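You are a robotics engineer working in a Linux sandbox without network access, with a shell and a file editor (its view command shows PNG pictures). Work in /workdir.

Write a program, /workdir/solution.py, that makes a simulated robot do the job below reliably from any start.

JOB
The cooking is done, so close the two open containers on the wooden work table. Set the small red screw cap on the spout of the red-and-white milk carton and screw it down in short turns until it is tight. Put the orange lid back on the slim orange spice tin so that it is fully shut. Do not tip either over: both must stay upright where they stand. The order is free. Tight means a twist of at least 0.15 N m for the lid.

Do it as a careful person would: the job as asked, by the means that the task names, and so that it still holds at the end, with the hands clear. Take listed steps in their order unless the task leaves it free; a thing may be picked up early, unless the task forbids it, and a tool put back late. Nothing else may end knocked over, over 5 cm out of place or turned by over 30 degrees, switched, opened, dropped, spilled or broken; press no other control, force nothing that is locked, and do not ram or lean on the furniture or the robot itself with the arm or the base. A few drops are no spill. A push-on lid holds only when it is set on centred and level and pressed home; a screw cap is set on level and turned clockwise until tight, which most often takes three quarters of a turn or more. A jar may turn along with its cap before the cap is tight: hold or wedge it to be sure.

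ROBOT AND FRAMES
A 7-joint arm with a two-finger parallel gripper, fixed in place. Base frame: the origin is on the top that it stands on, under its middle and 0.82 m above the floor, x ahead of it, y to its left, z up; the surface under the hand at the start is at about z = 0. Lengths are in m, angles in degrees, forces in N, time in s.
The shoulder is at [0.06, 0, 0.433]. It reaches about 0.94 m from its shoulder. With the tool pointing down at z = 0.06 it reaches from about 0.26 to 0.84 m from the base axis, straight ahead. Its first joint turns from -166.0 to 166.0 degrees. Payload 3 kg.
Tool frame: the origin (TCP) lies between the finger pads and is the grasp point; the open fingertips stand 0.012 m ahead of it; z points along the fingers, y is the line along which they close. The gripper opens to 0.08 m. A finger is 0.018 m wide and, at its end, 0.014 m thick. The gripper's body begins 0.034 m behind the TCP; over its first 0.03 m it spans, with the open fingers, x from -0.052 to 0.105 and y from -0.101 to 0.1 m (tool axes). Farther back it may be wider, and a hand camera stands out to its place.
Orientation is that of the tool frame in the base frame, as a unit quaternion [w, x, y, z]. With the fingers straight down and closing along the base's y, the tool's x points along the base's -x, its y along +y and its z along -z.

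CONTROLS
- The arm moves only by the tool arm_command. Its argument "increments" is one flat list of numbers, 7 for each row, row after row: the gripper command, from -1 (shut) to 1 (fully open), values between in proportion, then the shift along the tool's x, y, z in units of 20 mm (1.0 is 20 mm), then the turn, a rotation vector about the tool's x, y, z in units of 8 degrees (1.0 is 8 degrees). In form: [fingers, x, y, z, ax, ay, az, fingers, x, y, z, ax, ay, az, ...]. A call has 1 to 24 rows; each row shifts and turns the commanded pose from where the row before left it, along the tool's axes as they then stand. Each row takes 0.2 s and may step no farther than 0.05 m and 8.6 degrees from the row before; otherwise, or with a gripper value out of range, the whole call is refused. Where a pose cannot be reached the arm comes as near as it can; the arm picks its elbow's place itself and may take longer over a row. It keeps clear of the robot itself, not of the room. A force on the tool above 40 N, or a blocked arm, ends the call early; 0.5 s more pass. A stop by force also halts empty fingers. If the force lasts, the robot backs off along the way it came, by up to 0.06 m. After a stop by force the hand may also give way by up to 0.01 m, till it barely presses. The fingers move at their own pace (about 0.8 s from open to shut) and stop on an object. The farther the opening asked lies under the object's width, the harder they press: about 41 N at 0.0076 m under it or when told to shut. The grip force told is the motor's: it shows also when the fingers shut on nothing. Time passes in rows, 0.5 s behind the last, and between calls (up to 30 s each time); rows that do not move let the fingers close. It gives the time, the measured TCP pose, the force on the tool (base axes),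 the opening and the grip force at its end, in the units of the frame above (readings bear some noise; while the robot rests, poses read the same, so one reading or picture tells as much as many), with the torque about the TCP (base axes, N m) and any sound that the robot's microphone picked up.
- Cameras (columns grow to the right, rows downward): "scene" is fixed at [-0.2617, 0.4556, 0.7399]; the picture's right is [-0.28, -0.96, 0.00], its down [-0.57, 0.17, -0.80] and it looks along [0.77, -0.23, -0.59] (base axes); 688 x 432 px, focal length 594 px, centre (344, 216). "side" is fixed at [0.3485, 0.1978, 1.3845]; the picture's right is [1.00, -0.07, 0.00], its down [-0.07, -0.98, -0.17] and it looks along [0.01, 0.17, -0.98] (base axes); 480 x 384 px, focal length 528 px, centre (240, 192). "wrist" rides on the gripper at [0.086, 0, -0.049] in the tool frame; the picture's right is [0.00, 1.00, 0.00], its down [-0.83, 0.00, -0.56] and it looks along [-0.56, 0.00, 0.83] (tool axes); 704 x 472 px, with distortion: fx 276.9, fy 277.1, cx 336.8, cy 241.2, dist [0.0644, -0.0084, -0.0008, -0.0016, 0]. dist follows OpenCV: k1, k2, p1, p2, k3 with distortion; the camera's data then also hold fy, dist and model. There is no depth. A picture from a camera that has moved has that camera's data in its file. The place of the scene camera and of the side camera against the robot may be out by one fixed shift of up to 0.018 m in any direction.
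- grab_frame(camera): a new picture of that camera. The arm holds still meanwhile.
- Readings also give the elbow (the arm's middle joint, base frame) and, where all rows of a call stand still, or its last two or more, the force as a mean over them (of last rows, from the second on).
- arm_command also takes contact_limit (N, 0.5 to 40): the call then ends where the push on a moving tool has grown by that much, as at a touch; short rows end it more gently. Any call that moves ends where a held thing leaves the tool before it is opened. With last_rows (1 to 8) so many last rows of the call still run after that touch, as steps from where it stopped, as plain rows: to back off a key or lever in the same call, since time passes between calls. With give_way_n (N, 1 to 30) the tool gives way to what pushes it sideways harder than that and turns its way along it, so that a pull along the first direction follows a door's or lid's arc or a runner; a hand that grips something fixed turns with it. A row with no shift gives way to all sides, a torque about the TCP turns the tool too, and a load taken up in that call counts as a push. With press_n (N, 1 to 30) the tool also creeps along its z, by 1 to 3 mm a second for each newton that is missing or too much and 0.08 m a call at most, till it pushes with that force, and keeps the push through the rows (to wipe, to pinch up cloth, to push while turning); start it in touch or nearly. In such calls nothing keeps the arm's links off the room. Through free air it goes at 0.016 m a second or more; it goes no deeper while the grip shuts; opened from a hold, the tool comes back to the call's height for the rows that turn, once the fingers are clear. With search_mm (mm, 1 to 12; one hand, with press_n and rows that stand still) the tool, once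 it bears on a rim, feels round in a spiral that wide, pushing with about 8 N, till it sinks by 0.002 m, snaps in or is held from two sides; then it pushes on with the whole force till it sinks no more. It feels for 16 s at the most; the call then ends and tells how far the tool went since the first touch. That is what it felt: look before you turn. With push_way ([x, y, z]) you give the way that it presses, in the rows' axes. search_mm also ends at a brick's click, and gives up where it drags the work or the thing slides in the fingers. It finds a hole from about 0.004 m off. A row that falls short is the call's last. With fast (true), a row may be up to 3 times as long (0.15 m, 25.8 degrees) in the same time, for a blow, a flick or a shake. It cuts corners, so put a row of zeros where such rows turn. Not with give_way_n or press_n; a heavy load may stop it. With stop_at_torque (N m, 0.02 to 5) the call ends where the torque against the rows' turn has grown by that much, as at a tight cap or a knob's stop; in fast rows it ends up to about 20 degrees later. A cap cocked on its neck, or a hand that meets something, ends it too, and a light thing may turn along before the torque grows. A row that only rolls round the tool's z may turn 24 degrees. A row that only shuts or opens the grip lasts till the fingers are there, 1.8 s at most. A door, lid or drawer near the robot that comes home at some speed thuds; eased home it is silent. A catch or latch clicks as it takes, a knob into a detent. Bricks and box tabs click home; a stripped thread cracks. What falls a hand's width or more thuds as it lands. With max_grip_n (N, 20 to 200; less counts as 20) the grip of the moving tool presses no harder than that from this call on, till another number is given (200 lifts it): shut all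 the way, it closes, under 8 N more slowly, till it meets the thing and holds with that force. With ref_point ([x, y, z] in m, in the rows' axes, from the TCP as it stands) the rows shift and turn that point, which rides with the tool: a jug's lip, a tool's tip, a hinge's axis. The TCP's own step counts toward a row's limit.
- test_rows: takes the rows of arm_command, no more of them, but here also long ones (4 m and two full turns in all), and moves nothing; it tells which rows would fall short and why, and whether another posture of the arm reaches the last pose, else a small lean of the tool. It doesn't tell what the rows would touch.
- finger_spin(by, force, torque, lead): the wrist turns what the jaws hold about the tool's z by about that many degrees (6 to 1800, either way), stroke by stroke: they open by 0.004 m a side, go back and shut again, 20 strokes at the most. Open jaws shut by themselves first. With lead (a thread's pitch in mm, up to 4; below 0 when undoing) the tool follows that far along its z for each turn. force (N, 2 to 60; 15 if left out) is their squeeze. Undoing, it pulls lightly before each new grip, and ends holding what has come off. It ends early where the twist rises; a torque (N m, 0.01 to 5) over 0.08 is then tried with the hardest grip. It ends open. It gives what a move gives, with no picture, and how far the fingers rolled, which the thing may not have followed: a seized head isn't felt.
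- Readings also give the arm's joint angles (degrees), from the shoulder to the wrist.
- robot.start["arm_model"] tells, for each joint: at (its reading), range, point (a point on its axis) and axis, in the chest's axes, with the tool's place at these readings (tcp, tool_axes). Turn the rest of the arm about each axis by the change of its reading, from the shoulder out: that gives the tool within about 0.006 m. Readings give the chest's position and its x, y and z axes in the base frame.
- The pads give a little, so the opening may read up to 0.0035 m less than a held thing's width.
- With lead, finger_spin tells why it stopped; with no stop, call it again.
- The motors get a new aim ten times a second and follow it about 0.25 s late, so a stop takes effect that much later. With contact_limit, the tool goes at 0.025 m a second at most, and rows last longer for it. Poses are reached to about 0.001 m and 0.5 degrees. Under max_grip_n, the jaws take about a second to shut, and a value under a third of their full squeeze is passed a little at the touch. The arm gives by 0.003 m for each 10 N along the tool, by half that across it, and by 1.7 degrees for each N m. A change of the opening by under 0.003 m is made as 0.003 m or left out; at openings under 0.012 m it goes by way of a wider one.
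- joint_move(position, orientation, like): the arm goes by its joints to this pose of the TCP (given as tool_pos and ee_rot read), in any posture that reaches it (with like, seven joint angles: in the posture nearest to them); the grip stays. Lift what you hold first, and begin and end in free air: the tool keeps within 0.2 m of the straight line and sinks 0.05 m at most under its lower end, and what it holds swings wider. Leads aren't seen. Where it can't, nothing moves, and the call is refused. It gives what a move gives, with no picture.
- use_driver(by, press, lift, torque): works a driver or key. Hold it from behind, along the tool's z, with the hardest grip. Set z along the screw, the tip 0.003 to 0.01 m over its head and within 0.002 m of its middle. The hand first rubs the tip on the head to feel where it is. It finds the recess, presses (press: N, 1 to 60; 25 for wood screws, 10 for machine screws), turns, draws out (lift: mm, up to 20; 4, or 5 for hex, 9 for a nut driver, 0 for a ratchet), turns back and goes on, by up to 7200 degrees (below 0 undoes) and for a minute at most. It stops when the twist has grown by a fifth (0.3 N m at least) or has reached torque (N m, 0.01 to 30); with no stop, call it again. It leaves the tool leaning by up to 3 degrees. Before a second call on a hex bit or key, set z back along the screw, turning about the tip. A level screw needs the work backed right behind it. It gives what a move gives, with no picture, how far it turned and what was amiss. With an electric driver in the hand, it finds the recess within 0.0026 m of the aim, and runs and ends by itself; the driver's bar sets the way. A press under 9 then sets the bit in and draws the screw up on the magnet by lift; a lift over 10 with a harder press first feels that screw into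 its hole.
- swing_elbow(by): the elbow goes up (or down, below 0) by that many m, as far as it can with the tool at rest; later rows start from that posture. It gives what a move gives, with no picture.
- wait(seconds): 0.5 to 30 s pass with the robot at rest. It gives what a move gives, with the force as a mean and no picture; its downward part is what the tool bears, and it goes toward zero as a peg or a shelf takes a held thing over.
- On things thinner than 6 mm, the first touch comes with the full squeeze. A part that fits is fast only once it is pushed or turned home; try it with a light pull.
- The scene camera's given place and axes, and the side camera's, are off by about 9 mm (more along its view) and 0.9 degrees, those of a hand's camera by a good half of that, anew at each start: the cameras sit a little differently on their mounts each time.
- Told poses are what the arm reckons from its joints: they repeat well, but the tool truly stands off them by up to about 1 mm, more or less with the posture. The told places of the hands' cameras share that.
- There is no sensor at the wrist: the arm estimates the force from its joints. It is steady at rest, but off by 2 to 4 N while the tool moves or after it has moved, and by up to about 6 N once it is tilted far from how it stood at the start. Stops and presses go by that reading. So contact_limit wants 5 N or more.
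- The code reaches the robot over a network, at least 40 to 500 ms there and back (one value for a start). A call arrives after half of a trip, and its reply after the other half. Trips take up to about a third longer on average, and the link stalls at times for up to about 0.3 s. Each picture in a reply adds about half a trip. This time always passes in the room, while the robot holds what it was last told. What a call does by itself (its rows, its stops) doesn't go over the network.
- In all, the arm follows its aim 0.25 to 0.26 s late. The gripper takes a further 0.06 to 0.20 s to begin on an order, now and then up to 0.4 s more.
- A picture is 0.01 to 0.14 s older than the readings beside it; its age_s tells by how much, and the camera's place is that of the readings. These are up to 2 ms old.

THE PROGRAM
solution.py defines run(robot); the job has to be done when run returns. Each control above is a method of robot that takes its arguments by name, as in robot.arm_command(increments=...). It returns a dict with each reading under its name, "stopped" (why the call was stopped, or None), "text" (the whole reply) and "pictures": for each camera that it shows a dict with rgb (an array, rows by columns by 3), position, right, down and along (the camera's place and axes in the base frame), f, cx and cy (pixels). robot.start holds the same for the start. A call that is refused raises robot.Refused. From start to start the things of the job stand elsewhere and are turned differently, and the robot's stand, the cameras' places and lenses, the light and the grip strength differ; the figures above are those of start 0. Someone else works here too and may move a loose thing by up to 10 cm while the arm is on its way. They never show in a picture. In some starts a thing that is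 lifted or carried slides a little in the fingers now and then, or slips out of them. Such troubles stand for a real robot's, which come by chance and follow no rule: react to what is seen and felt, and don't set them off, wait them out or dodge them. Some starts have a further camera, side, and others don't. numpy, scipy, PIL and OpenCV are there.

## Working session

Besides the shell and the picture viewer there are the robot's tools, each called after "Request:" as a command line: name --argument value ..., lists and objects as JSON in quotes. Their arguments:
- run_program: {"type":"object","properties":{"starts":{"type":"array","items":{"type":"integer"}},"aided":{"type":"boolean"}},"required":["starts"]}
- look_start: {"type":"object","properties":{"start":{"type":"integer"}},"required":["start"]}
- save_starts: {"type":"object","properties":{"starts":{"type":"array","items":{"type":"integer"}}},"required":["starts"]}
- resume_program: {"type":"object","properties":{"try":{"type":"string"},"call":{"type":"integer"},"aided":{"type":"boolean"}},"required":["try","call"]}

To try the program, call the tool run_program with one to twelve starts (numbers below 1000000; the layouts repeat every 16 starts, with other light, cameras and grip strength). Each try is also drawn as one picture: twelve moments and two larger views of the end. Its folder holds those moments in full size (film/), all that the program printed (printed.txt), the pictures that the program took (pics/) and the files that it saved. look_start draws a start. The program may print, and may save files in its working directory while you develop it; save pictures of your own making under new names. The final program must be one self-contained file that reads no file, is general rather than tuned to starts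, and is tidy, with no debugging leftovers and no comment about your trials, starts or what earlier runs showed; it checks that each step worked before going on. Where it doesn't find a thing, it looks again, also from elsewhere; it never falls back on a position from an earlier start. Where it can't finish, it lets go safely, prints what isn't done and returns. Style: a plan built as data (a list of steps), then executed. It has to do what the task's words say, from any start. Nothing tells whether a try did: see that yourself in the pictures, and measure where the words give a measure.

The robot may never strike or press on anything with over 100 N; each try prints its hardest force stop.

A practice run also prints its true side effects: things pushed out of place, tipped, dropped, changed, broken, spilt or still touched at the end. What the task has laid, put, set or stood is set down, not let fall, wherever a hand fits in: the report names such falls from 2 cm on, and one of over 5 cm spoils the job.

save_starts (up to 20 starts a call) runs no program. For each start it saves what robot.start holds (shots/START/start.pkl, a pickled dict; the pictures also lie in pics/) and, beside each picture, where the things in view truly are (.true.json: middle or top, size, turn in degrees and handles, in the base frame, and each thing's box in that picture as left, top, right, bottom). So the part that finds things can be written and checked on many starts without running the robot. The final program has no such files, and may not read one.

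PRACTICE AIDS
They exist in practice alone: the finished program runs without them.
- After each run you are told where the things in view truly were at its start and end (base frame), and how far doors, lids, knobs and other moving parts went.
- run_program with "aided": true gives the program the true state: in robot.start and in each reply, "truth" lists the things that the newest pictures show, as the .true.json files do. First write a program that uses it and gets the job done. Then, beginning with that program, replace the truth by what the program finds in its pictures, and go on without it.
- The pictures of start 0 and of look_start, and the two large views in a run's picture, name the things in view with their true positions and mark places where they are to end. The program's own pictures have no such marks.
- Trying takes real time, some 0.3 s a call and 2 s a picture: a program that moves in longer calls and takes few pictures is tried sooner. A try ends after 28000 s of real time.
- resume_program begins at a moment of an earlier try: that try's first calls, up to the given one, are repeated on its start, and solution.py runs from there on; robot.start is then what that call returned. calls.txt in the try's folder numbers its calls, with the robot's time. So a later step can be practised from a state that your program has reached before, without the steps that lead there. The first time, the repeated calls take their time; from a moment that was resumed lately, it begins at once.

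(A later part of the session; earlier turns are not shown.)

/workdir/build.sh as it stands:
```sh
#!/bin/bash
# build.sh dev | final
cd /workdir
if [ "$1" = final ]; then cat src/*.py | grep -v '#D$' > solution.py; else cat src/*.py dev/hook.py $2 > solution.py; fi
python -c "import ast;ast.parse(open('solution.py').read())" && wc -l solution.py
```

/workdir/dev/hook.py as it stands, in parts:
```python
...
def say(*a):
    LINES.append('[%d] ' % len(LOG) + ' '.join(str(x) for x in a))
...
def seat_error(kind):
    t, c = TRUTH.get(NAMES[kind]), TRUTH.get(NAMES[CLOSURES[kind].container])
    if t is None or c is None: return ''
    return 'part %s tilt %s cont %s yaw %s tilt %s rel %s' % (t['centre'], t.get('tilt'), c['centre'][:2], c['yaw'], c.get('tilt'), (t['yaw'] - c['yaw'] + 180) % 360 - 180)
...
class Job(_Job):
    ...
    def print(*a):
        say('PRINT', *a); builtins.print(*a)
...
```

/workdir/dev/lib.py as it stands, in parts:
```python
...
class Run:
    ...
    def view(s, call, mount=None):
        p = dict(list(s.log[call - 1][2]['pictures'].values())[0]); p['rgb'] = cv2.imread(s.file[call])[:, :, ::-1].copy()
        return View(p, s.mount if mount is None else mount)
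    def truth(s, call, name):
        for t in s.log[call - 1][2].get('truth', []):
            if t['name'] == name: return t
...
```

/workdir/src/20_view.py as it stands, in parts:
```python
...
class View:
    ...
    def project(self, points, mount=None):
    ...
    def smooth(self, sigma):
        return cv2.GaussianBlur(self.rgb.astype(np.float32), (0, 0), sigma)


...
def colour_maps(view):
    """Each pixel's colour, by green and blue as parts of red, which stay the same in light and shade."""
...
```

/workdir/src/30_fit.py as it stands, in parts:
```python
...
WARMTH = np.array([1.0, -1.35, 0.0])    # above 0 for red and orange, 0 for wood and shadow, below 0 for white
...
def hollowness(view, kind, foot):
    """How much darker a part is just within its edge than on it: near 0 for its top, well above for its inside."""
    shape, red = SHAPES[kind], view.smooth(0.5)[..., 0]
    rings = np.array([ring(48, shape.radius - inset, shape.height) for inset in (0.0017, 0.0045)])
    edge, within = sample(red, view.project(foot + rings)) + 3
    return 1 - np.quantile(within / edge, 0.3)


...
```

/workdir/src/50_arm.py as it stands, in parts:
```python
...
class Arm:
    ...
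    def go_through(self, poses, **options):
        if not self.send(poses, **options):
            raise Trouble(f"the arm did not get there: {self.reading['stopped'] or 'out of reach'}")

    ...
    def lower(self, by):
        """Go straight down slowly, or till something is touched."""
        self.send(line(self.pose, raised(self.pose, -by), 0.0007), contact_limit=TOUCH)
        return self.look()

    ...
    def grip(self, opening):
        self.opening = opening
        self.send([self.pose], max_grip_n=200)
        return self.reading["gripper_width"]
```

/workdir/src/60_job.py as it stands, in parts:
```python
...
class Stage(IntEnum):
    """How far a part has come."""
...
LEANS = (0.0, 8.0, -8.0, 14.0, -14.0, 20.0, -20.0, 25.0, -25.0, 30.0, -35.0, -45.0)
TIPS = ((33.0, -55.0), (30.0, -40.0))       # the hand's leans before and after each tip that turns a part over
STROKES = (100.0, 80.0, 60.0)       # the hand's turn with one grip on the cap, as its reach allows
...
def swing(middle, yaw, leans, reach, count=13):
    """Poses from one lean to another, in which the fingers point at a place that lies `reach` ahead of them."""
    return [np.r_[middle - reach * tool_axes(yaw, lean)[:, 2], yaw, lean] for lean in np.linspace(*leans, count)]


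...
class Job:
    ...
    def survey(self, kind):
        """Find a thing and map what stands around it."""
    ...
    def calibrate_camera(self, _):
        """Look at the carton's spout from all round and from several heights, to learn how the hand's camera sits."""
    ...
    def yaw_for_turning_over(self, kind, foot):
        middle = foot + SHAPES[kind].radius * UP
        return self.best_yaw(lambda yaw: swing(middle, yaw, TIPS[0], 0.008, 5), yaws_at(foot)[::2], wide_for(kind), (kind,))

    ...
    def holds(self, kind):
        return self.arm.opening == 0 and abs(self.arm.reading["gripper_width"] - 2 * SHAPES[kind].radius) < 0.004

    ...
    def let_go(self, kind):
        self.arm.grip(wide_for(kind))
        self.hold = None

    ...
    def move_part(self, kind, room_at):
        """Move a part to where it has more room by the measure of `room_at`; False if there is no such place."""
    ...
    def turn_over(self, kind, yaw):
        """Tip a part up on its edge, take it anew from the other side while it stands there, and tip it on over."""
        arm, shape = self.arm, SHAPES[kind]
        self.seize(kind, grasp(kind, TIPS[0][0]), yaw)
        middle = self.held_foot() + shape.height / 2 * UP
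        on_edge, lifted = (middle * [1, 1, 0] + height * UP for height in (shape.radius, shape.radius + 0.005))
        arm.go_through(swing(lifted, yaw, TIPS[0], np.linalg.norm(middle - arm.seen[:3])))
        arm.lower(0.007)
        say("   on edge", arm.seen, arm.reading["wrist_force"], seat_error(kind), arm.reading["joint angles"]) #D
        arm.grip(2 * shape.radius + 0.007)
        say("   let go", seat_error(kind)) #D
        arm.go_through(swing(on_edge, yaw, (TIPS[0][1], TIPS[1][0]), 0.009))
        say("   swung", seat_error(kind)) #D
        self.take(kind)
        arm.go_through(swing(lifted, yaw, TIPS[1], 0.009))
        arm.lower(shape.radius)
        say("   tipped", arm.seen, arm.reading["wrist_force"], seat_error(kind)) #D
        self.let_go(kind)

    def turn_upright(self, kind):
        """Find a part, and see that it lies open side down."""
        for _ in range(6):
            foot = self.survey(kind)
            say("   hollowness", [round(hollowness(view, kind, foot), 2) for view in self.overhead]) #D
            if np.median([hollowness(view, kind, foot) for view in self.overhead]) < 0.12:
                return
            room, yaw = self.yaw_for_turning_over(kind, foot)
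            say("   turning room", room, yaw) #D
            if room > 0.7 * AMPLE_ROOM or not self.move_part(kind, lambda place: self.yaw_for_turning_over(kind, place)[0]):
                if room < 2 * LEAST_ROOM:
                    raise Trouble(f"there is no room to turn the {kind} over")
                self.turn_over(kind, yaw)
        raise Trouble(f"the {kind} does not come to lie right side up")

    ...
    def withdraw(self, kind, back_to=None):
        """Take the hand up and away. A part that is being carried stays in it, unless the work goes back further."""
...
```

```bash
cd /workdir && ls runs | tail -12 && for d in runs/027*; do echo == $d; grep -E 'FLIP|on edge|let go|swung|tipped|hollowness|PRINT|Trouble|grip' $d/dbg.txt | cut -c1-230; done
```

```text
025_start21
025_start22
025_start23
025_start24
025_start25
025_start26
025_start29
025_start30
025_start31
026_start5
027_start2
027_start4
== runs/027_start2
[31] FLIP room 0.0 64.93882591094264
[42]    grip 0.0262 33.3
[55] FLIP room 0.02 106.94559563149477
[68]    grip 0.0258 33.3
[72]    on edge [  0.3171   0.2949   0.0204 106.9212 -55.0406] [-0.4, 3.6, 3.2] part [0.321, 0.284, 0.014] tilt 88 cont [0.506, 0.337] yaw -120.0 tilt 0 rel -47.0 [124.9, 80.3, -49.9, 118.0, 34.4, 61.1, -59.6]
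[73]    let go part [0.321, 0.285, 0.014] tilt 90 cont [0.506, 0.337] yaw -120.0 tilt 0 rel -43.0
[74]    swung part [0.321, 0.285, 0.014] tilt 90 cont [0.506, 0.337] yaw -120.0 tilt 0 rel -43.0
[75]    grip 0.0262 33.6
[79]    tipped [  0.3183   0.2897   0.0154 106.9515 -40.0292] [-0.3, 2.8, -0.3] part [0.32, 0.286, 0.01] tilt 160 cont [0.506, 0.337] yaw -120.0 tilt 0 rel 14.0
[89]    hollowness [np.float32(0.41), np.float32(0.47), np.float32(0.55)]
[102]    grip 0.0262 33.5
[106]    on edge [  0.3154   0.2996   0.0181 106.7607 -54.6669] [-1.0, 2.1, -0.7] part [0.319, 0.29, 0.014] tilt 92 cont [0.506, 0.337] yaw -120.0 tilt 0 rel -40.0 [118.7, 73.8, -45.4, 118.1, 25.0, 57.5, -53.0]
[107]    let go part [0.318, 0.29, 0.014] tilt 90 cont [0.506, 0.337] yaw -120.0 tilt 0 rel -43.0
[108]    swung part [0.318, 0.29, 0.014] tilt 90 cont [0.506, 0.337] yaw -120.0 tilt 0 rel -43.0
[109]    grip 0.0262 32.9
[113]    tipped [  0.3171   0.2945   0.017  106.8787 -39.8445] [-1.5, 2.2, -0.2] part [0.319, 0.291, 0.01] tilt 20 cont [0.506, 0.337] yaw -120.0 tilt 0 rel -88.0
[123]    hollowness [np.float32(-0.04), np.float32(-0.05), np.float32(-0.11)]
[123] FLIP done part [0.32, 0.291, 0.006] tilt 0 cont [0.506, 0.337] yaw -120.0 tilt 0 rel -92.0
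[131] FLIP room 0.0 76.83703848065211
[144]    grip 0.0486 32.7
[157] FLIP room 0.02 175.284739044888
[168]    grip 0.0479 33.3
[172]    on edge [  0.4401   0.5419   0.0278 175.3158 -54.7574] [-0.1, 2.9, 1.0] part [0.45, 0.542, 0.025] tilt 88 cont [0.619, 0.479] yaw 134.0 tilt 0 rel -46.0 [112.7, 87.7, -53.0, 99.0, 2.6, 14.4, -78.0]
[173]    let go part [0.42, 0.549, 0.007] tilt 179 cont [0.619, 0.479] yaw 134.0 tilt 0 rel -114.0
[174]    swung part [0.42, 0.549, 0.007] tilt 180 cont [0.619, 0.479] yaw 134.0 tilt 0 rel -114.0
[175]    grip 0.0 25.7
    raise Trouble(f"the fingers shut to {width:.3f} m, not on the {kind}")
<run_path>.Trouble: the fingers shut to 0.000 m, not on the lid
== runs/027_start4
[33] FLIP room 0.0 63.84067911423887
[44]    grip 0.0262 43.9
[57] FLIP room 0.010595542623691423 71.86494279638893
[68]    grip 0.0262 44.4
[73]    on edge [  0.4568   0.3512   0.0205  71.9037 -54.7551] [1.0, 2.3, 1.1] part [0.453, 0.341, 0.014] tilt 87 cont [0.188, 0.256] yaw -81.0 tilt 0 rel -119.0 [73.4, 78.0, -34.3, 71.5, 13.9, 89.7, -31.4]
[74]    let go part [0.453, 0.341, 0.013] tilt 89 cont [0.188, 0.256] yaw -81.0 tilt 0 rel -118.0
[75]    swung part [0.452, 0.341, 0.013] tilt 89 cont [0.188, 0.256] yaw -81.0 tilt 0 rel -119.0
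[76]    grip 0.0262 44.0
[80]    tipped [  0.455    0.3465   0.0155  71.7872 -39.9377] [-2.0, 2.9, 1.7] part [0.454, 0.342, 0.01] tilt 159 cont [0.188, 0.256] yaw -81.0 tilt 0 rel -93.0
[90]    hollowness [np.float32(0.39), np.float32(0.43), np.float32(0.48)]
[101]    grip 0.0262 44.2
[116]    hollowness [np.float32(0.36), np.float32(0.47), np.float32(0.46)]
[127]    grip 0.0259 43.8
[132]    on edge [  0.5095   0.5047   0.0199 118.6636 -54.9871] [0.1, 0.5, 1.9] part [0.515, 0.495, 0.014] tilt 94 cont [0.188, 0.256] yaw -81.0 tilt 0 rel -71.0 [72.6, 99.7, -42.9, 27.6, 0.9, 89.9, -53.6]
[133]    let go part [0.515, 0.496, 0.014] tilt 90 cont [0.188, 0.256] yaw -81.0 tilt 0 rel -70.0
[134]    swung part [0.515, 0.497, 0.014] tilt 88 cont [0.188, 0.256] yaw -81.0 tilt 0 rel -70.0
[135]    grip 0.0262 44.1
[139]    tipped [  0.512    0.5001   0.0173 118.8611 -39.8611] [0.4, 0.7, 2.0] part [0.514, 0.496, 0.009] tilt 18 cont [0.188, 0.256] yaw -81.0 tilt 0 rel -69.0
[149]    hollowness [np.float32(-0.05), np.float32(-0.04), np.float32(-0.12)]
[149] FLIP done part [0.515, 0.494, 0.006] tilt 0 cont [0.188, 0.256] yaw -81.0 tilt 0 rel -69.0
[155] FLIP room 0.007298695099514453 111.98337190969019
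[166]    grip 0.0486 43.5
[179] FLIP room 0.02 141.74653760867392
[190]    grip 0.0479 44.5
[195]    on edge [  0.4306   0.4734   0.0313 141.5898 -54.9582] [1.5, -1.3, 2.9] part [0.437, 0.468, 0.025] tilt 88 cont [0.298, 0.387] yaw 115.0 tilt 0 rel -46.0 [109.8, 82.9, -50.3, 94.2, 7.8, 46.1, -65.8]
[196]    let go part [0.415, 0.49, 0.007] tilt 180 cont [0.298, 0.387] yaw 115.0 tilt 0 rel -159.0
[197]    swung part [0.415, 0.49, 0.007] tilt 180 cont [0.298, 0.387] yaw 115.0 tilt 0 rel -159.0
[198]    grip 0.0 30.8
    raise Trouble(f"the fingers shut to {width:.3f} m, not on the {kind}")
<run_path>.Trouble: the fingers shut to 0.000 m, not on the lid
```

```bash
cd /workdir && for d in runs/02[2-5]*; do if grep -qE 'slipped|thud' $d/dbg.txt; then echo == $d; grep -E 'STEP (pick|set)|TRUE|HEARD|PRINT' $d/dbg.txt | cut -c1-200 | head -16; fi; done
```

```text
== runs/024_start9
[19] STEP pick up the cap 22.5
[39] STEP set the cap on the spout 54.6
[40]    TRUE SLIDE lid [ -1.3   0.1  13.3 -28.9   0.  -25. ] -> [ -4.9  -0.3  19.  -27.4   0.  -25. ] z 0.253
[42]    HEARD thud
[42]    TRUE MOVE lid [0.423 0.285 0.253] -> [0.385 0.203 0.006] tilt 180
[43] PRINT Could not set the cap on the spout: the arm did not get there: stopped in row 1: the held thing left the tool; the commanded pose is now the measured one
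[52] STEP pick up the cap 69.2
[60] PRINT Could not pick up the cap: there is no room for the hand at the cap
[61] STEP pick up the cap 76.3
[67] PRINT Could not pick up the cap: there is no room for the hand at the cap
[68] STEP pick up the cap 86.9
[74] PRINT Could not pick up the cap: there is no room for the hand at the cap
[75] STEP pick up the cap 98.3
[81] PRINT Could not pick up the cap: there is no room for the hand at the cap
[82] STEP pick up the cap 110.1
[88] PRINT Could not pick up the cap: there is no room for the hand at the cap
== runs/025_start20
[5] PRINT Could not calibrate the hand's camera: the looks at the spout do not agree
[24] STEP pick up the cap 27.9
[44] STEP set the cap on the spout 56.1
[187] STEP pick up the lid 222.3
[206]    HEARD thud
[206]    TRUE MOVE cinnamon tin lid [0.417 0.446 0.007] -> [0.417 0.446 0.017] tilt 0
[207]    TRUE MOVE cinnamon tin lid [0.417 0.446 0.017] -> [0.417 0.446 0.007] tilt 0
[207] PRINT Could not pick up the lid: the arm did not get there: stopped in row 13: the held thing left the tool; the commanded pose is now the measured one
[210] STEP pick up the lid 251.9
[231]    TRUE SLIDE cinnamon tin lid [-0.7  0.3  6.1 23.1  0.  -0.3] -> [-0.5  0.5  6.   7.1  0.  -0.3] z 0.263
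[232] STEP set the lid on the tin 278.4
[251]    HEARD snap
[271] PRINT Both containers are closed.
== runs/025_start22
[19] STEP pick up the cap 17.8
[39] STEP set the cap on the spout 47.6
[40]    HEARD thud
[40]    TRUE MOVE lid [ 0.42  -0.068  0.26 ] -> [ 0.488 -0.148  0.015] tilt 121
[41]    TRUE MOVE lid [ 0.488 -0.148  0.015] -> [ 0.536 -0.171  0.035] tilt 103
[41] PRINT Could not set the cap on the spout: the arm did not get there: stopped in row 11: the held thing left the tool; the commanded pose is now the measured one
[42]    TRUE MOVE lid [ 0.536 -0.171  0.035] -> [ 0.572 -0.189  0.008] tilt 170
[50] STEP pick up the cap 57.9
[72] STEP set the cap on the spout 85.5
[140] PRINT Could not set the cap on the spout: the cap does not go onto the carton
[151] STEP pick up the cap 170.3
[175] STEP set the cap on the spout 196.3
[180]    TRUE SLIDE lid [  1.1   0.5  10.4  -6.9 179.  -14.3] -> [  2.9  -0.1  10.5   5.1 179.  -14.3] z 0.244
[182]    TRUE SLIDE lid [  2.9  -0.1  10.5   5.1 179.  -14.3] -> [  3.    0.2  10.3  -5.7 170.  -24. ] z 0.206
[228]    TRUE SLIDE lid [  4.2   0.3   7.7  -0.1 179.  -14.1] -> [  3.8  -0.3  10.8  -0.1 180.  -14. ] z 0.237
[239] PRINT Could not set the cap on the spout: the cap does not go onto the cartongrep: runs/022_start15/dbg.txt: No such file or directory
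```

```bash
cd /workdir && python - <<'EOF'
import re
p='src/60_job.py'
s=open(p).read()
old=s[s.index("        arm.lower(0.007)\n"):s.index("    def turn_upright")]
new='''        arm.lower(0.012)
        say("   on edge", arm.seen, arm.reading["wrist_force"], seat_error(kind), arm.reading["joint angles"]) #D
        arm.grip(2 * shape.radius + 0.007)
        say("   let go", seat_error(kind)) #D
        arm.go_through(swing(on_edge, yaw, (TIPS[0][1], TIPS[1][0]), 0.009))
        say("   swung", seat_error(kind)) #D
        arm.grip(0.0)
        if self.holds(kind):
            arm.go_through(swing(lifted, yaw, TIPS[1], 0.009))
            arm.lower(shape.radius)
            say("   tipped", arm.seen, arm.reading["wrist_force"], seat_error(kind)) #D
        self.let_go(kind)

'''
s=s.replace(old,new).replace("TIPS = ((33.0, -55.0), (30.0, -40.0))","TIPS = ((33.0, -57.0), (30.0, -40.0))")
open(p,'w').write(s)
EOF
cat > dev/x_flip.py <<'EOF'

def _run(robot):
    job = Job(robot); arm = job.arm
    job.calibrate_camera(None); job.survey('carton'); job.survey('tin')
    for kind in ('lid',):
        job.stage[kind] = Stage.LOOSE
        foot = job.survey(kind)
        room, yaw = job.yaw_for_turning_over(kind, foot)
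        say('FLIP room', room, yaw)
        if room < 0.014:
            job.move_part(kind, lambda place: job.yaw_for_turning_over(kind, place)[0])
            foot = job.survey(kind); room, yaw = job.yaw_for_turning_over(kind, foot)
            say('FLIP room', room, yaw)
        if room > 0.01:
            job.turn_over(kind, yaw)
            job.turn_upright(kind)
            say('FLIP done', seat_error(kind))
    job.withdraw('lid')
EOF
./build.sh dev dev/x_flip.py
```

```text
1460 solution.py
```

Request:
run_program --starts '[2,4,5]' --aided true

```text
start 2: the program ran to its end; ended at 160 s after 109 calls; force stops 0; side effects: none; picture: runs/028_start2/film.png
truly, at the start (base frame, m): milk carton middle [0.506, 0.337, 0.099], turned -120.0 degrees; cinnamon tin middle [0.619, 0.479, 0.054], turned 134.0 degrees; glazed bowl middle [0.47, 0.166, 0.025], turned -42.0 degrees; lid middle [0.375, 0.262, 0.006], turned 135.0 degrees; green-banded coffee cup middle [0.574, 0.239, 0.029], turned 165.0 degrees; unshelled almond middle [0.366, 0.082, 0.015], turned -131.0 degrees; unshelled almond middle [0.389, 0.06, 0.015], turned -137.0 degrees; unshelled almond middle [0.418, 0.034, 0.015], turned -135.0 degrees; unshelled almond middle [0.331, 0.048, 0.015], turned -131.0 degrees; unshelled almond middle [0.358, 0.024, 0.015], turned -145.0 degrees; almond basket middle [0.357, 0.025, 0.015], turned -135.0 degrees; coffee mill wheel middle [0.633, -0.082, 0.183], turned to 0.0 degrees (shut 0.0, open 360.0); unshelled almond middle [0.38, -0.001, 0.015], turned -131.0 degrees; unshelled almond middle [0.299, 0.017, 0.015], turned -126.0 degrees; unshelled almond middle [0.325, -0.009, 0.015], turned -143.0 degrees; cinnamon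 tin lid middle [0.453, 0.481, 0.007], turned 135.0 degrees
truly, at the end (base frame, m): milk carton middle [0.506, 0.337, 0.099], turned -120.0 degrees; cinnamon tin middle [0.619, 0.479, 0.054], turned 134.0 degrees; coffee mill wheel middle [0.633, -0.082, 0.183], turned to 0.0 degrees (shut 0.0, open 360.0); unshelled almond middle [0.38, -0.001, 0.015], turned -131.0 degrees; unshelled almond middle [0.418, 0.034, 0.015], turned -135.0 degrees; unshelled almond middle [0.358, 0.024, 0.015], turned -145.0 degrees; unshelled almond middle [0.389, 0.06, 0.015], turned -137.0 degrees; unshelled almond middle [0.348, -0.036, 0.015], turned -143.0 degrees; unshelled almond middle [0.325, -0.009, 0.015], turned -143.0 degrees; unshelled almond middle [0.331, 0.048, 0.015], turned -131.0 degrees; almond basket middle [0.357, 0.025, 0.015], turned -135.0 degrees; almond cracker lever middle [0.528, -0.344, 0.231], turned to -0.0 degrees (shut 0.0, open 80.0); unshelled almond middle [0.366, 0.082, 0.015], turned -131.0 degrees; unshelled almond middle [0.299, 0.017, 0.015], turned -126.0 degrees; glazed bowl middle [0.47, 0.166, 0.025], turned -42.0 degrees; small clay dish middle [0.226, -0.071, 0.015], turned 135.0 degrees
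truly, parts that move: coffee mill wheel turns from 0 (shut) to 360 (open) degrees: 0 at the start, 0 to 0 on the way, 0 at the end; almond cracker lever turns from 0 (shut) to 80 (open) degrees: -0 at the start, -0 to -0 on the way, -0 at the end
Traceback (most recent call last):
  File "solution.py", line 1435, in run
    _run(Tap(robot))
    ~~~~^^^^^^^^^^^^
  File "solution.py", line 1458, in _run
    job.turn_upright(kind)
    ~~~~~~~~~~~~~~~~^^^^^^
  File "solution.py", line 1096, in turn_upright
    foot = self.survey(kind)
  File "solution.py", line 866, in survey
    foot = self.find(kind)
  File "solution.py", line 840, in find
    raise Trouble(f"the {kind} is nowhere to be seen")
<run_path>.Trouble: the lid is nowhere to be seen

start 4: the program ran to its end; ended at 93 s after 78 calls; force stops 0; side effects: none; picture: runs/028_start4/film.png
truly, at the start (base frame, m): milk carton middle [0.188, 0.256, 0.099], turned -81.0 degrees; cinnamon tin middle [0.298, 0.387, 0.054], turned 115.0 degrees
truly, at the end (base frame, m): milk carton middle [0.188, 0.256, 0.099], turned -81.0 degrees; cinnamon tin middle [0.298, 0.387, 0.054], turned 115.0 degrees; cinnamon tin lid middle [0.448, 0.476, 0.007], turned -146.0 degrees; left table drawer middle [0.429, 0.327, -0.13], slid to 0.0 (shut 0.0, open 0.328); chocolate box middle [0.654, 0.35, 0.05], turned -127.0 degrees; lid middle [0.339, 0.226, 0.006], turned 135.0 degrees; green-banded coffee cup middle [0.538, 0.204, 0.029], turned 165.0 degrees; noodle box middle [0.746, 0.428, 0.06], turned -141.0 degrees; glazed bowl middle [0.435, 0.131, 0.025], turned -42.0 degrees; brass weight middle [0.753, 0.209, 0.014], turned -135.0 degrees; brass weight middle [0.778, 0.233, 0.018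], turned -135.0 degrees; brass weight middle [0.81, 0.265, 0.022], turned -135.0 degrees; unshelled almond middle [0.33, 0.047, 0.015], turned -131.0 degrees; brass weight middle [0.849, 0.304, 0.03], turned -135.0 degrees; unshelled almond middle [0.354, 0.025, 0.015], turned -137.0 degrees
truly, parts that move: left table drawer slides from 0 (shut) to 328 (open) mm: 0 at the start, 0 to 0 on the way, 0 at the end
Traceback (most recent call last):
  File "solution.py", line 1435, in run
    _run(Tap(robot))
    ~~~~^^^^^^^^^^^^
  File "solution.py", line 1457, in _run
    job.turn_over(kind, yaw)
    ~~~~~~~~~~~~~^^^^^^^^^^^
  File "solution.py", line 1088, in turn_over
    arm.go_through(swing(lifted, yaw, TIPS[1], 0.009))
    ~~~~~~~~~~~~~~^^^^^^^^^^^^^^^^^^^^^^^^^^^^^^^^^^^^
  File "solution.py", line 632, in go_through
    raise Trouble(f"the arm did not get there: {self.reading['stopped'] or 'out of reach'}")
<run_path>.Trouble: the arm did not get there: stopped in row 11: the held thing left the tool; the commanded pose is now the measured one

start 5: the program ran to its end; ended at 95 s after 85 calls; force stops 0; side effects: none; picture: runs/028_start5/film.png
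truly, at the start (base frame, m): milk carton middle [0.197, 0.322, 0.099], turned -152.0 degrees; cinnamon tin middle [0.602, 0.488, 0.054], turned -18.0 degrees; glazed bowl middle [0.47, 0.166, 0.025], turned -42.0 degrees; lid middle [0.375, 0.262, 0.006], turned 135.0 degrees; green-banded coffee cup middle [0.574, 0.239, 0.029], turned 165.0 degrees; unshelled almond middle [0.366, 0.082, 0.015], turned -131.0 degrees; unshelled almond middle [0.389, 0.06, 0.015], turned -137.0 degrees; unshelled almond middle [0.418, 0.034, 0.015], turned -135.0 degrees; coffee mill wheel middle [0.633, -0.082, 0.183], turned to 0.0 degrees (shut 0.0, open 360.0); unshelled almond middle [0.331, 0.048, 0.015], turned -131.0 degrees; unshelled almond middle [0.358, 0.024, 0.015], turned -145.0 degrees; almond basket middle [0.357, 0.025, 0.015], turned -135.0 degrees; chocolate box middle [0.689, 0.385, 0.05], turned -127.0 degrees; unshelled almond middle [0.38, -0.001, 0.015], turned -131.0 degrees; cinnamon tin lid middle [0.453, 0.481, 0.007], turned 135.0 degrees; unshelled almond middle [0.299, 0.017, 0.015], turned -126.0 degrees
truly, at the end (base frame, m): milk carton middle [0.197, 0.322, 0.099], turned -152.0 degrees; cinnamon tin middle [0.602, 0.488, 0.054], turned -18.0 degrees; coffee mill wheel middle [0.633, -0.082, 0.183], turned to 0.0 degrees (shut 0.0, open 360.0); almond cracker lever middle [0.528, -0.344, 0.231], turned to -0.0 degrees (shut 0.0, open 80.0); unshelled almond middle [0.38, -0.001, 0.015], turned -131.0 degrees; unshelled almond middle [0.348, -0.036, 0.015], turned -143.0 degrees; unshelled almond middle [0.418, 0.034, 0.015], turned -135.0 degrees; unshelled almond middle [0.358, 0.024, 0.015], turned -145.0 degrees; unshelled almond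 middle [0.325, -0.009, 0.015], turned -143.0 degrees; unshelled almond middle [0.389, 0.06, 0.015], turned -137.0 degrees; almond basket middle [0.357, 0.025, 0.015], turned -135.0 degrees; unshelled almond middle [0.331, 0.048, 0.015], turned -131.0 degrees; unshelled almond middle [0.299, 0.017, 0.015], turned -126.0 degrees; unshelled almond middle [0.366, 0.082, 0.015], turned -131.0 degrees; glazed bowl middle [0.47, 0.166, 0.025], turned -42.0 degrees; small clay dish middle [0.226, -0.071, 0.015], turned 135.0 degrees
truly, parts that move: coffee mill wheel turns from 0 (shut) to 360 (open) degrees: 0 at the start, 0 to 0 on the way, 0 at the end; left table drawer slides from 0 (shut) to 328 (open) mm: 0 at the start, 0 to 0 on the way, 0 at the end; almond cracker lever turns from 0 (shut) to 80 (open) degrees: -0 at the start, -0 to -0 on the way, -0 at the end
Traceback (most recent call last):
  File "solution.py", line 1435, in run
    _run(Tap(robot))
    ~~~~^^^^^^^^^^^^
  File "solution.py", line 1458, in _run
    job.turn_upright(kind)
    ~~~~~~~~~~~~~~~~^^^^^^
  File "solution.py", line 1096, in turn_upright
    foot = self.survey(kind)
  File "solution.py", line 866, in survey
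    foot = self.find(kind)
  File "solution.py", line 840, in find
    raise Trouble(f"the {kind} is nowhere to be seen")
<run_path>.Trouble: the lid is nowhere to be seen
```

```bash
cd /workdir && for d in runs/028*; do echo == $d; sed -n '/FLIP room 0.02/,$p' $d/dbg.txt | grep -vE 'lean|close' | cut -c1-230 | head -50; done
```

```text
== runs/028_start2
[55] FLIP room 0.02 175.35696980456618
[55]   grasp [ 0.0038  0.      0.0172 33.    ] 175.35696980456618
[56]    swing from [19.5, 51.6, 39.8, 76.9, -3.0, 78.6, -122.5] [  0.4544   0.5405   0.27   175.357   33.    ]
[58]    swing to [30.8, 46.4, 22.7, 76.9, 10.4, 79.1, -129.6] [  0.4538   0.5408   0.2697 175.3716  32.9492]
[59]    recognise cap 0.44 [0.3721 0.2708 0.    ] 0.0 err [-2.9  8.8]
[68]    grip 0.0479 33.3
[69]    hold [ 3.3647  0.     18.0114 32.9431] true mid [ 1.9  1.2 10.6] tilt 0 [35.7, 75.4, 18.5, 62.2, 7.1, 65.8, -135.5]
[70]    TRUE SLIDE cinnamon tin lid [  1.6   0.8  10.5 -40.4   0.   32.9] -> [  2.4  -0.8   9.7 -90.3  90.  -56.9] z 0.033
[71]    stopped: stopped in row 17: the force on the tool changed by as much as was asked; the commanded pose now lies on the row's line, as far along as the tool got [0.4384, 0.5408, 0.0269] [  0.4382   0.5422   0.0236 175.357  -
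[73]    on edge [  0.4386   0.5407   0.027  175.325  -56.9176] [-0.7, 2.7, 0.4] part [0.448, 0.54, 0.024] tilt 90 cont [0.619, 0.479] yaw 134.0 tilt 0 rel -49.0 [109.1, 82.9, -50.6, 98.2, -20.6, 16.6, -60.4]
[74]    let go part [0.449, 0.542, 0.025] tilt 90 cont [0.619, 0.479] yaw 134.0 tilt 0 rel -49.0
[75]    swung part [0.449, 0.542, 0.025] tilt 90 cont [0.619, 0.479] yaw 134.0 tilt 0 rel -49.0
[77]    TRUE SLIDE cinnamon tin lid [ -0.1   1.2   7.9 -90.4  90.   29.8] -> [   1.     0.6    7.3 -138.4  160.   -40.1] z 0.032
[79]    stopped: stopped in row 7: the force on the tool changed by as much as was asked; the commanded pose now lies on the row's line, as far along as the tool got [0.442, 0.5429, 0.019] [  0.4426   0.5418   0.0119 175.357  -40.
[81]    tipped [  0.4418   0.5433   0.0194 175.3693 -39.9228] [-1.1, 1.2, 0.2] part [0.448, 0.543, 0.014] tilt 161 cont [0.619, 0.479] yaw 134.0 tilt 0 rel -97.0
[84]    swing from [83.1, 28.9, -28.2, 102.5, 4.2, 52.7, -85.1] [  0.4222   0.5383   0.3    140.2194 -10.    ]
[86]    swing to [73.0, 27.0, -16.7, 102.5, -3.0, 52.7, -80.5] [  0.4225   0.5376   0.2991 140.3592  -9.9273]
[91]    (weak tin 0.21 err [-4.9  9.3] )
[91]    recognise cap 1.0 [0.3762 0.2611 0.    ] 0.93 err [ 1.2 -0.9]
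[91]    (weak lid 0.21 err [-18.    8.5] )
[91]    recognise cap 1.0 [0.3759 0.2616 0.    ] 0.94 err [ 0.9 -0.4]
[91]    (weak lid 0.22 err [-14.3   9.2] )
[91]    recognise cap 1.0 [0.3759 0.262  0.    ] 0.94 err [0.9 0. ]
[91]    (weak lid 0.21 err [-17.2   5.7] )
[91]   look for lid from [  0.3071   0.3689   0.42    50.2194 -10.    ]
[93]    recognise carton 1.0 [0.5023 0.34   0.    ] 1.0 err [-3.7  3. ]
[93]    recognise tin 1.0 [0.6127 0.4814 0.    ] 0.68 err [-6.3  2.4]
[93]    recognise cap 1.0 [ 0.3726  0.2637 -0.    ] 1.0 err [-2.4  1.7]
[93]   look for lid from [  0.3446   0.3341   0.42    44.1166 -10.    ]
[95]    recognise carton 1.0 [0.5031 0.3394 0.    ] 0.98 err [-2.9  2.4]
[95]    recognise tin 1.0 [0.6137 0.4808 0.    ] 0.83 err [-5.3  1.8]
[95]    recognise cap 0.93 [ 0.3729  0.2635 -0.    ] 1.0 err [-2.1  1.5]
[95]    (weak lid 0.22 err [-10.1  12.8] )
[95]   look for lid from [  0.3729   0.3023   0.42    39.034  -10.    ]
[97]    recognise carton 1.0 [0.5031 0.3393 0.    ] 1.0 err [-2.9  2.3]
[97]    recognise tin 1.0 [0.6138 0.4812 0.    ] 0.88 err [-5.2  2.2]
[97]    recognise cap 0.98 [0.3727 0.2631 0.    ] 1.0 err [-2.3  1.1]
[97]    (weak lid 0.19 err [-17.6   4. ] )
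[97]   look for lid from [  0.102    0.3868   0.42    75.2194 -10.    ]
[99]    recognise tin 1.0 [0.6094 0.4814 0.    ] 1.0 err [-9.6  2.4]
[99]    recognise cap 0.99 [ 0.3715  0.2642 -0.    ] 1.0 err [-3.5  2.2]
[99]   look for lid from [  0.     0.4    0.42  90.   -10.  ]
[101]    recognise cap 1.0 [ 0.3706  0.2645 -0.    ] 1.0 err [-4.4  2.5]
[101]   look for lid from [  0.3619   0.1704   0.42    25.2194 -10.    ]
[102]    swing from [62.3, -34.0, -30.1, 147.2, -14.8, 73.5, 18.2] [  0.3619   0.1704   0.42    25.2194 -10.    ]
[104]    swing to [56.3, -32.4, -24.8, 147.4, -11.7, 72.7, 15.3] [ 0.3609  0.1707  0.4203 25.2583 -9.8437]
[105]    recognise carton 0.98 [0.5034 0.3393 0.    ] 1.0 err [-2.6  2.3]
[105]    recognise tin 0.53 [ 0.9268 -0.0991  0.    ] 0.0 err [ 307.8 -578.1]
[105]    recognise tin 0.44 [0.6141 0.4814 0.    ] 0.88 err [-4.9  2.4]
[105]    recognise cap 0.95 [ 0.3724  0.2636 -0.    ] 1.0 err [-2.6  1.6]
== runs/028_start4
[57] FLIP room 0.02 90.12188311864614
[57]   grasp [ 0.0038  0.      0.0172 33.    ] 90.12188311864614
[68]    grip 0.0473 44.1
[69]    hold [ 4.2112  0.     17.6331 32.9104] true mid [ 1.5 -0.  11.1] tilt 0 [26.1, 57.1, 25.3, 105.6, 95.2, 5.0, -147.9]
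[70]    TRUE SLIDE cinnamon tin lid [ 1.2 -0.1 10.9 44.7  0.  32.8] -> [  0.9  -0.1  10.6  90.6  90.  -57.3] z 0.031
[71]    stopped: stopped in row 13: the force on the tool changed by as much as was asked; the commanded pose now lies on the row's line, as far along as the tool got [0.4458, 0.4577, 0.029] [  0.446    0.4581   0.0234  90.1219 -5
[73]    on edge [  0.4459   0.4581   0.0292  90.3373 -57.0246] [-0.7, 0.2, 2.8] part [0.446, 0.448, 0.024] tilt 90 cont [0.298, 0.387] yaw 115.0 tilt 0 rel 65.0 [71.2, 94.7, -35.4, 32.0, 7.6, 106.7, -35.5]
[74]    let go part [0.446, 0.448, 0.024] tilt 90 cont [0.298, 0.387] yaw 115.0 tilt 0 rel 65.0
[75]    swung part [0.446, 0.448, 0.024] tilt 90 cont [0.298, 0.387] yaw 115.0 tilt 0 rel 65.0
[77]    TRUE MOVE cinnamon tin lid [0.446 0.448 0.025] -> [0.448 0.476 0.007] tilt 180
[77]    stopped: stopped in row 11: the held thing left the tool; the commanded pose is now the measured one [0.4462, 0.4513, 0.0381] [  0.446    0.454    0.0359  90.1219 -40.    ] [1.7, 2.0, -1.0]
[78] Traceback (most recent call last):
  File "solution.py", line 1435, in run
    _run(Tap(robot))
    ~~~~^^^^^^^^^^^^
  File "solution.py", line 1457, in _run
    job.turn_over(kind, yaw)
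    ~~~~~~~~~~~~~^^^^^^^^^^^
  File "solution.py", line 1088, in turn_over
    arm.go_through(swing(lifted, yaw, TIPS[1], 0.009))
    ~~~~~~~~~~~~~~^^^^^^^^^^^^^^^^^^^^^^^^^^^^^^^^^^^^
  File "solution.py", line 632, in go_through
    raise Trouble(f"the arm did not get there: {self.reading['stopped'] or 'out of reach'}")
<run_path>.Trouble: the arm did not get there: stopped in row 11: the held thing left the tool; the commanded pose is now the measured one

[78] cpu 8.804497428
== runs/028_start5
```

```bash
cd /workdir && cat dev/lib.py | head -70; ls runs/028_start2/pics | tail -22
```

```text
import pickle, glob, sys, os
src = ''.join(open(f).read() for f in sorted(glob.glob('/workdir/src/*.py')))
exec(src)
np.set_printoptions(precision=4, suppress=True, linewidth=200)
def say(*a): pass
class Run:
    def __init__(s, name):
        s.dir = name if name.startswith('/') else glob.glob('/workdir/runs/%s*' % name)[0]
        d = pickle.load(open(s.dir + '/log.pkl', 'rb')); s.__dict__.update(d)
        files = sorted((f for f in glob.glob(s.dir + '/pics/*.png') if not os.path.basename(f).startswith('000')), key=lambda f: int(os.path.basename(f).split('_')[0]))
        calls = [i + 1 for i, (n, k, r) in enumerate(s.log) if r['pictures']]
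        assert len(files) == len(calls), (len(files), len(calls))
        s.file = dict(zip(calls, files))
    def view(s, call, mount=None):
        p = dict(list(s.log[call - 1][2]['pictures'].values())[0]); p['rgb'] = cv2.imread(s.file[call])[:, :, ::-1].copy()
        return View(p, s.mount if mount is None else mount)
    def truth(s, call, name):
        for t in s.log[call - 1][2].get('truth', []):
            if t['name'] == name: return t
if __name__ == '__main__':
    r = Run(sys.argv[1]); cols, sc, box = sys.argv[2:5]
    os.system('rm -f /workdir/v/a.png')
    ims = []
    for c in map(int, sys.argv[5:]):
        im = cv2.imread(r.file[c])
        if box != 'all':
            x0, y0, x1, y1 = map(int, box.split(',')); im = im[y0:y1, x0:x1]
        im = cv2.resize(im, None, fx=float(sc), fy=float(sc), interpolation=cv2.INTER_CUBIC if float(sc) > 1 else cv2.INTER_AREA)
        if ims: im = cv2.resize(im, ims[0].shape[1::-1])
        cv2.putText(im, str(c), (3, 14), 0, 0.5, (0, 255, 0), 1); ims.append(im)
    cols = int(cols)
    while len(ims) % cols: ims.append(ims[0] * 0)
    cv2.imwrite('/workdir/v/a.png', np.vstack([np.hstack(ims[i:i + cols]) for i in range(0, len(ims), cols)]))
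107_wrist.json
107_wrist.png
110_wrist.json
110_wrist.png
112_wrist.json
112_wrist.png
114_wrist.json
114_wrist.png
117_wrist.json
117_wrist.png
119_wrist.json
119_wrist.png
121_wrist.json
121_wrist.png
125_wrist.json
125_wrist.png
126_wrist.json
126_wrist.png
129_wrist.json
129_wrist.png
130_wrist.json
130_wrist.png
```

```bash
cd /workdir && python - <<'EOF'
import sys; sys.path.insert(0,'dev')
from lib import *
ims=[]
for name,calls in (('028_start2',(86,88,90,93,95)),('028_start5',None)):
    r=Run(name)
    if calls is None:
        calls=[c for c in r.file if r.truth(c,'cinnamon tin lid') and r.truth(c,'cinnamon tin lid').get('tilt',0)>175][:5]
    for c in calls:
        t=r.truth(c,'cinnamon tin lid'); v=r.view(c)
        px=v.project(np.array(t['centre'])).astype(int)
        im=cv2.copyMakeBorder(v.rgb,60,60,60,60,0)[px[1]+20:px[1]+100,px[0]+20:px[0]+100]
        ims.append(cv2.resize(im,(240,240),interpolation=cv2.INTER_CUBIC)[:,:,::-1])
        print(name,c,t['centre'],t['tilt'],v.rgb[px[1],px[0]], hollowness(v,'lid',np.array(t['centre'])*[1,1,0]))
while len(ims)%5: ims.append(ims[0]*0)
cv2.imwrite('v/a.png',np.vstack([np.hstack(ims[i:i+5]) for i in range(0,len(ims),5)]))
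EOF
```

```text
028_start2 86 [0.445, 0.543, 0.007] 180 [119  90  61] 0.562421Traceback (most recent call last):
  File "<stdin>", line 9, in <module>
  File "/workdir/dev/lib.py", line 15, in view
    p = dict(list(s.log[call - 1][2]['pictures'].values())[0]); p['rgb'] = cv2.imread(s.file[call])[:, :, ::-1].copy()
             ~~~~~~~~~~~~~~~~~~~~~~~~~~~~~~~~~~~~~~~~~~~~~^^^
IndexError: list index out of range
```

View /workdir/v/a.png

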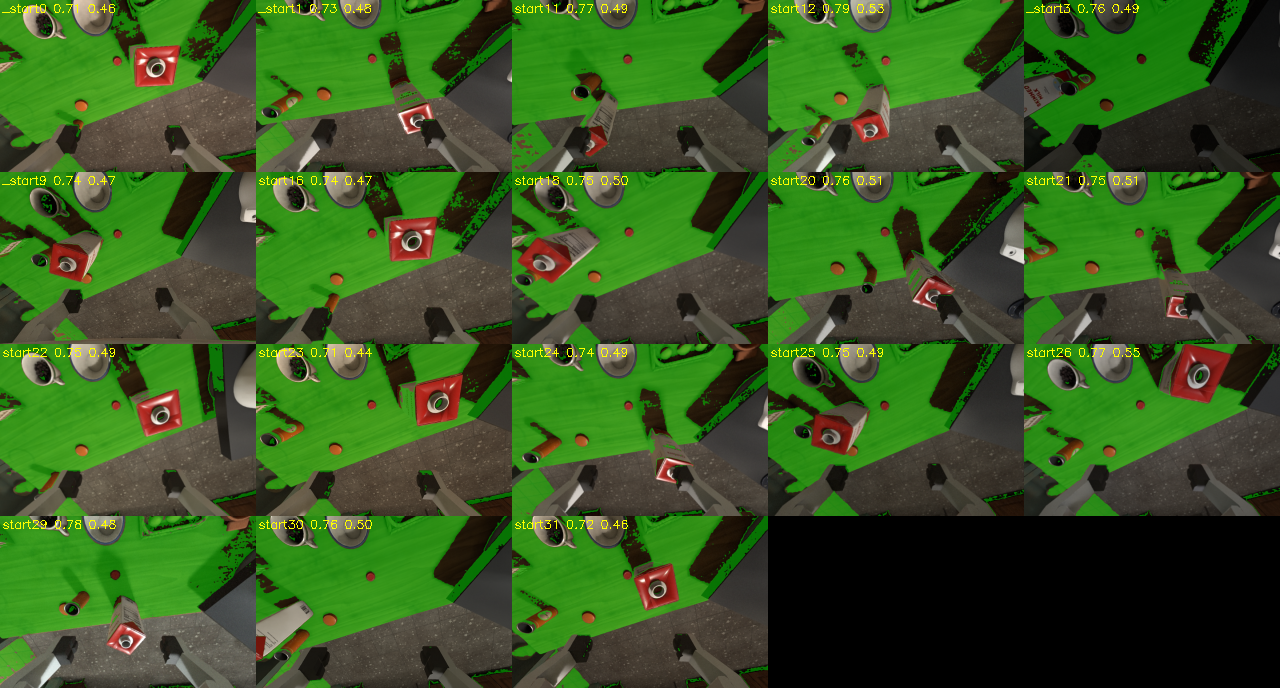

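```bash
cd /workdir && python - <<'EOF'
import sys; sys.path.insert(0,'dev')
from lib import *
ims=[]
for name in ('028_start2','028_start5'):
    r=Run(name)
    calls=[c for c in r.file if r.truth(c,'cinnamon tin lid') and r.truth(c,'cinnamon tin lid').get('tilt',0)>175][:5]
    for c in calls:
        t=r.truth(c,'cinnamon tin lid'); v=r.view(c)
        px=v.project(np.array(t['centre'])).astype(int)
        im=cv2.copyMakeBorder(v.rgb,60,60,60,60,0)[px[1]+20:px[1]+100,px[0]+20:px[0]+100]
        ims.append(cv2.resize(im,(240,240),interpolation=cv2.INTER_CUBIC)[:,:,::-1])
        print(name,c,t['centre'],t['tilt'],v.rgb[px[1],px[0]], hollowness(v,'lid',np.array(t['centre'])*[1,1,0]))
while len(ims)%5: ims.append(ims[0]*0)
cv2.imwrite('v/a.png',np.vstack([np.hstack(ims[i:i+5]) for i in range(0,len(ims),5)]))
EOF
```

```text
028_start2 86 [0.445, 0.543, 0.007] 180 [119  90  61] 0.562421
028_start2 87 [0.445, 0.543, 0.007] 180 [111  83  54] 0.5596013
028_start2 89 [0.445, 0.543, 0.007] 180 [118  89  60] 0.6378355
028_start2 91 [0.445, 0.543, 0.007] 180 [120  93  63] 0.6456053
028_start5 64 [0.452, 0.486, 0.007] 180 [81 59 36] 0.59705466
028_start5 65 [0.452, 0.486, 0.007] 180 [67 44 27] 0.6072976
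028_start5 67 [0.452, 0.486, 0.007] 180 [81 60 40] 0.6587603
028_start5 69 [0.452, 0.486, 0.007] 180 [76 54 34] 0.67196167
```

View /workdir/v/a.png

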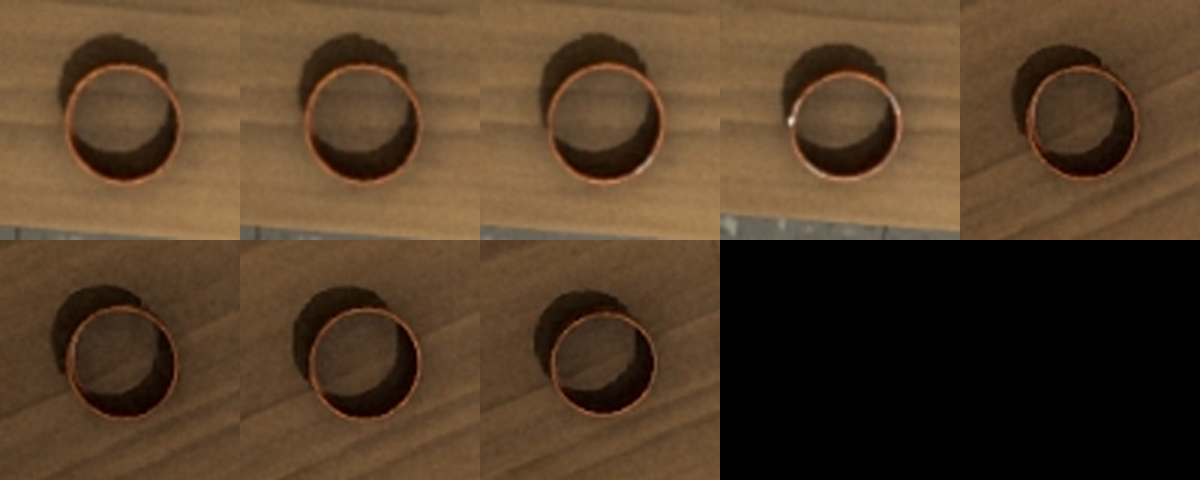

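```bash
cd /workdir && python - <<'EOF'
import sys; sys.path.insert(0,'dev')
from lib import *
rows=[]
for name in ('028_start2','028_start5'):
    r=Run(name)
    calls=[c for c in r.file if r.truth(c,'cinnamon tin lid') and r.truth(c,'cinnamon tin lid').get('tilt',0)>175]
    print(calls)
    a=[];b=[];d=[]
    for c in calls[:1]+calls[3:]:
        t=r.truth(c,'cinnamon tin lid'); v=r.view(c)
        px=v.project(np.array(t['centre'])).astype(int)
        def crop(im):
            im=cv2.copyMakeBorder(im,60,60,60,60,0)[px[1]+20:px[1]+100,px[0]+20:px[0]+100]
            return cv2.resize(im,(160,160),interpolation=cv2.INTER_CUBIC)
        a.append(crop(v.rgb)[:,:,::-1]); m=colour_maps(v)
        b.append(crop(np.dstack([m['red']*0,m['red'],m['orange']])*255).clip(0,255).astype(np.uint8))
        w=v.smooth(0.6); w=(w@WARMTH)/(cv2.blur(w[...,0],(15,15))+10)
        d.append(crop(np.dstack([w]*3)*500).clip(0,255).astype(np.uint8))
    for l in (a,b,d):
        while len(l)<8: l.append(l[0]*0)
        rows.append(np.hstack(l[:8]))
cv2.imwrite('v/a.png',np.vstack(rows))
EOF
```

```text
[86, 87, 89, 91]
[64, 65, 67, 69]
```

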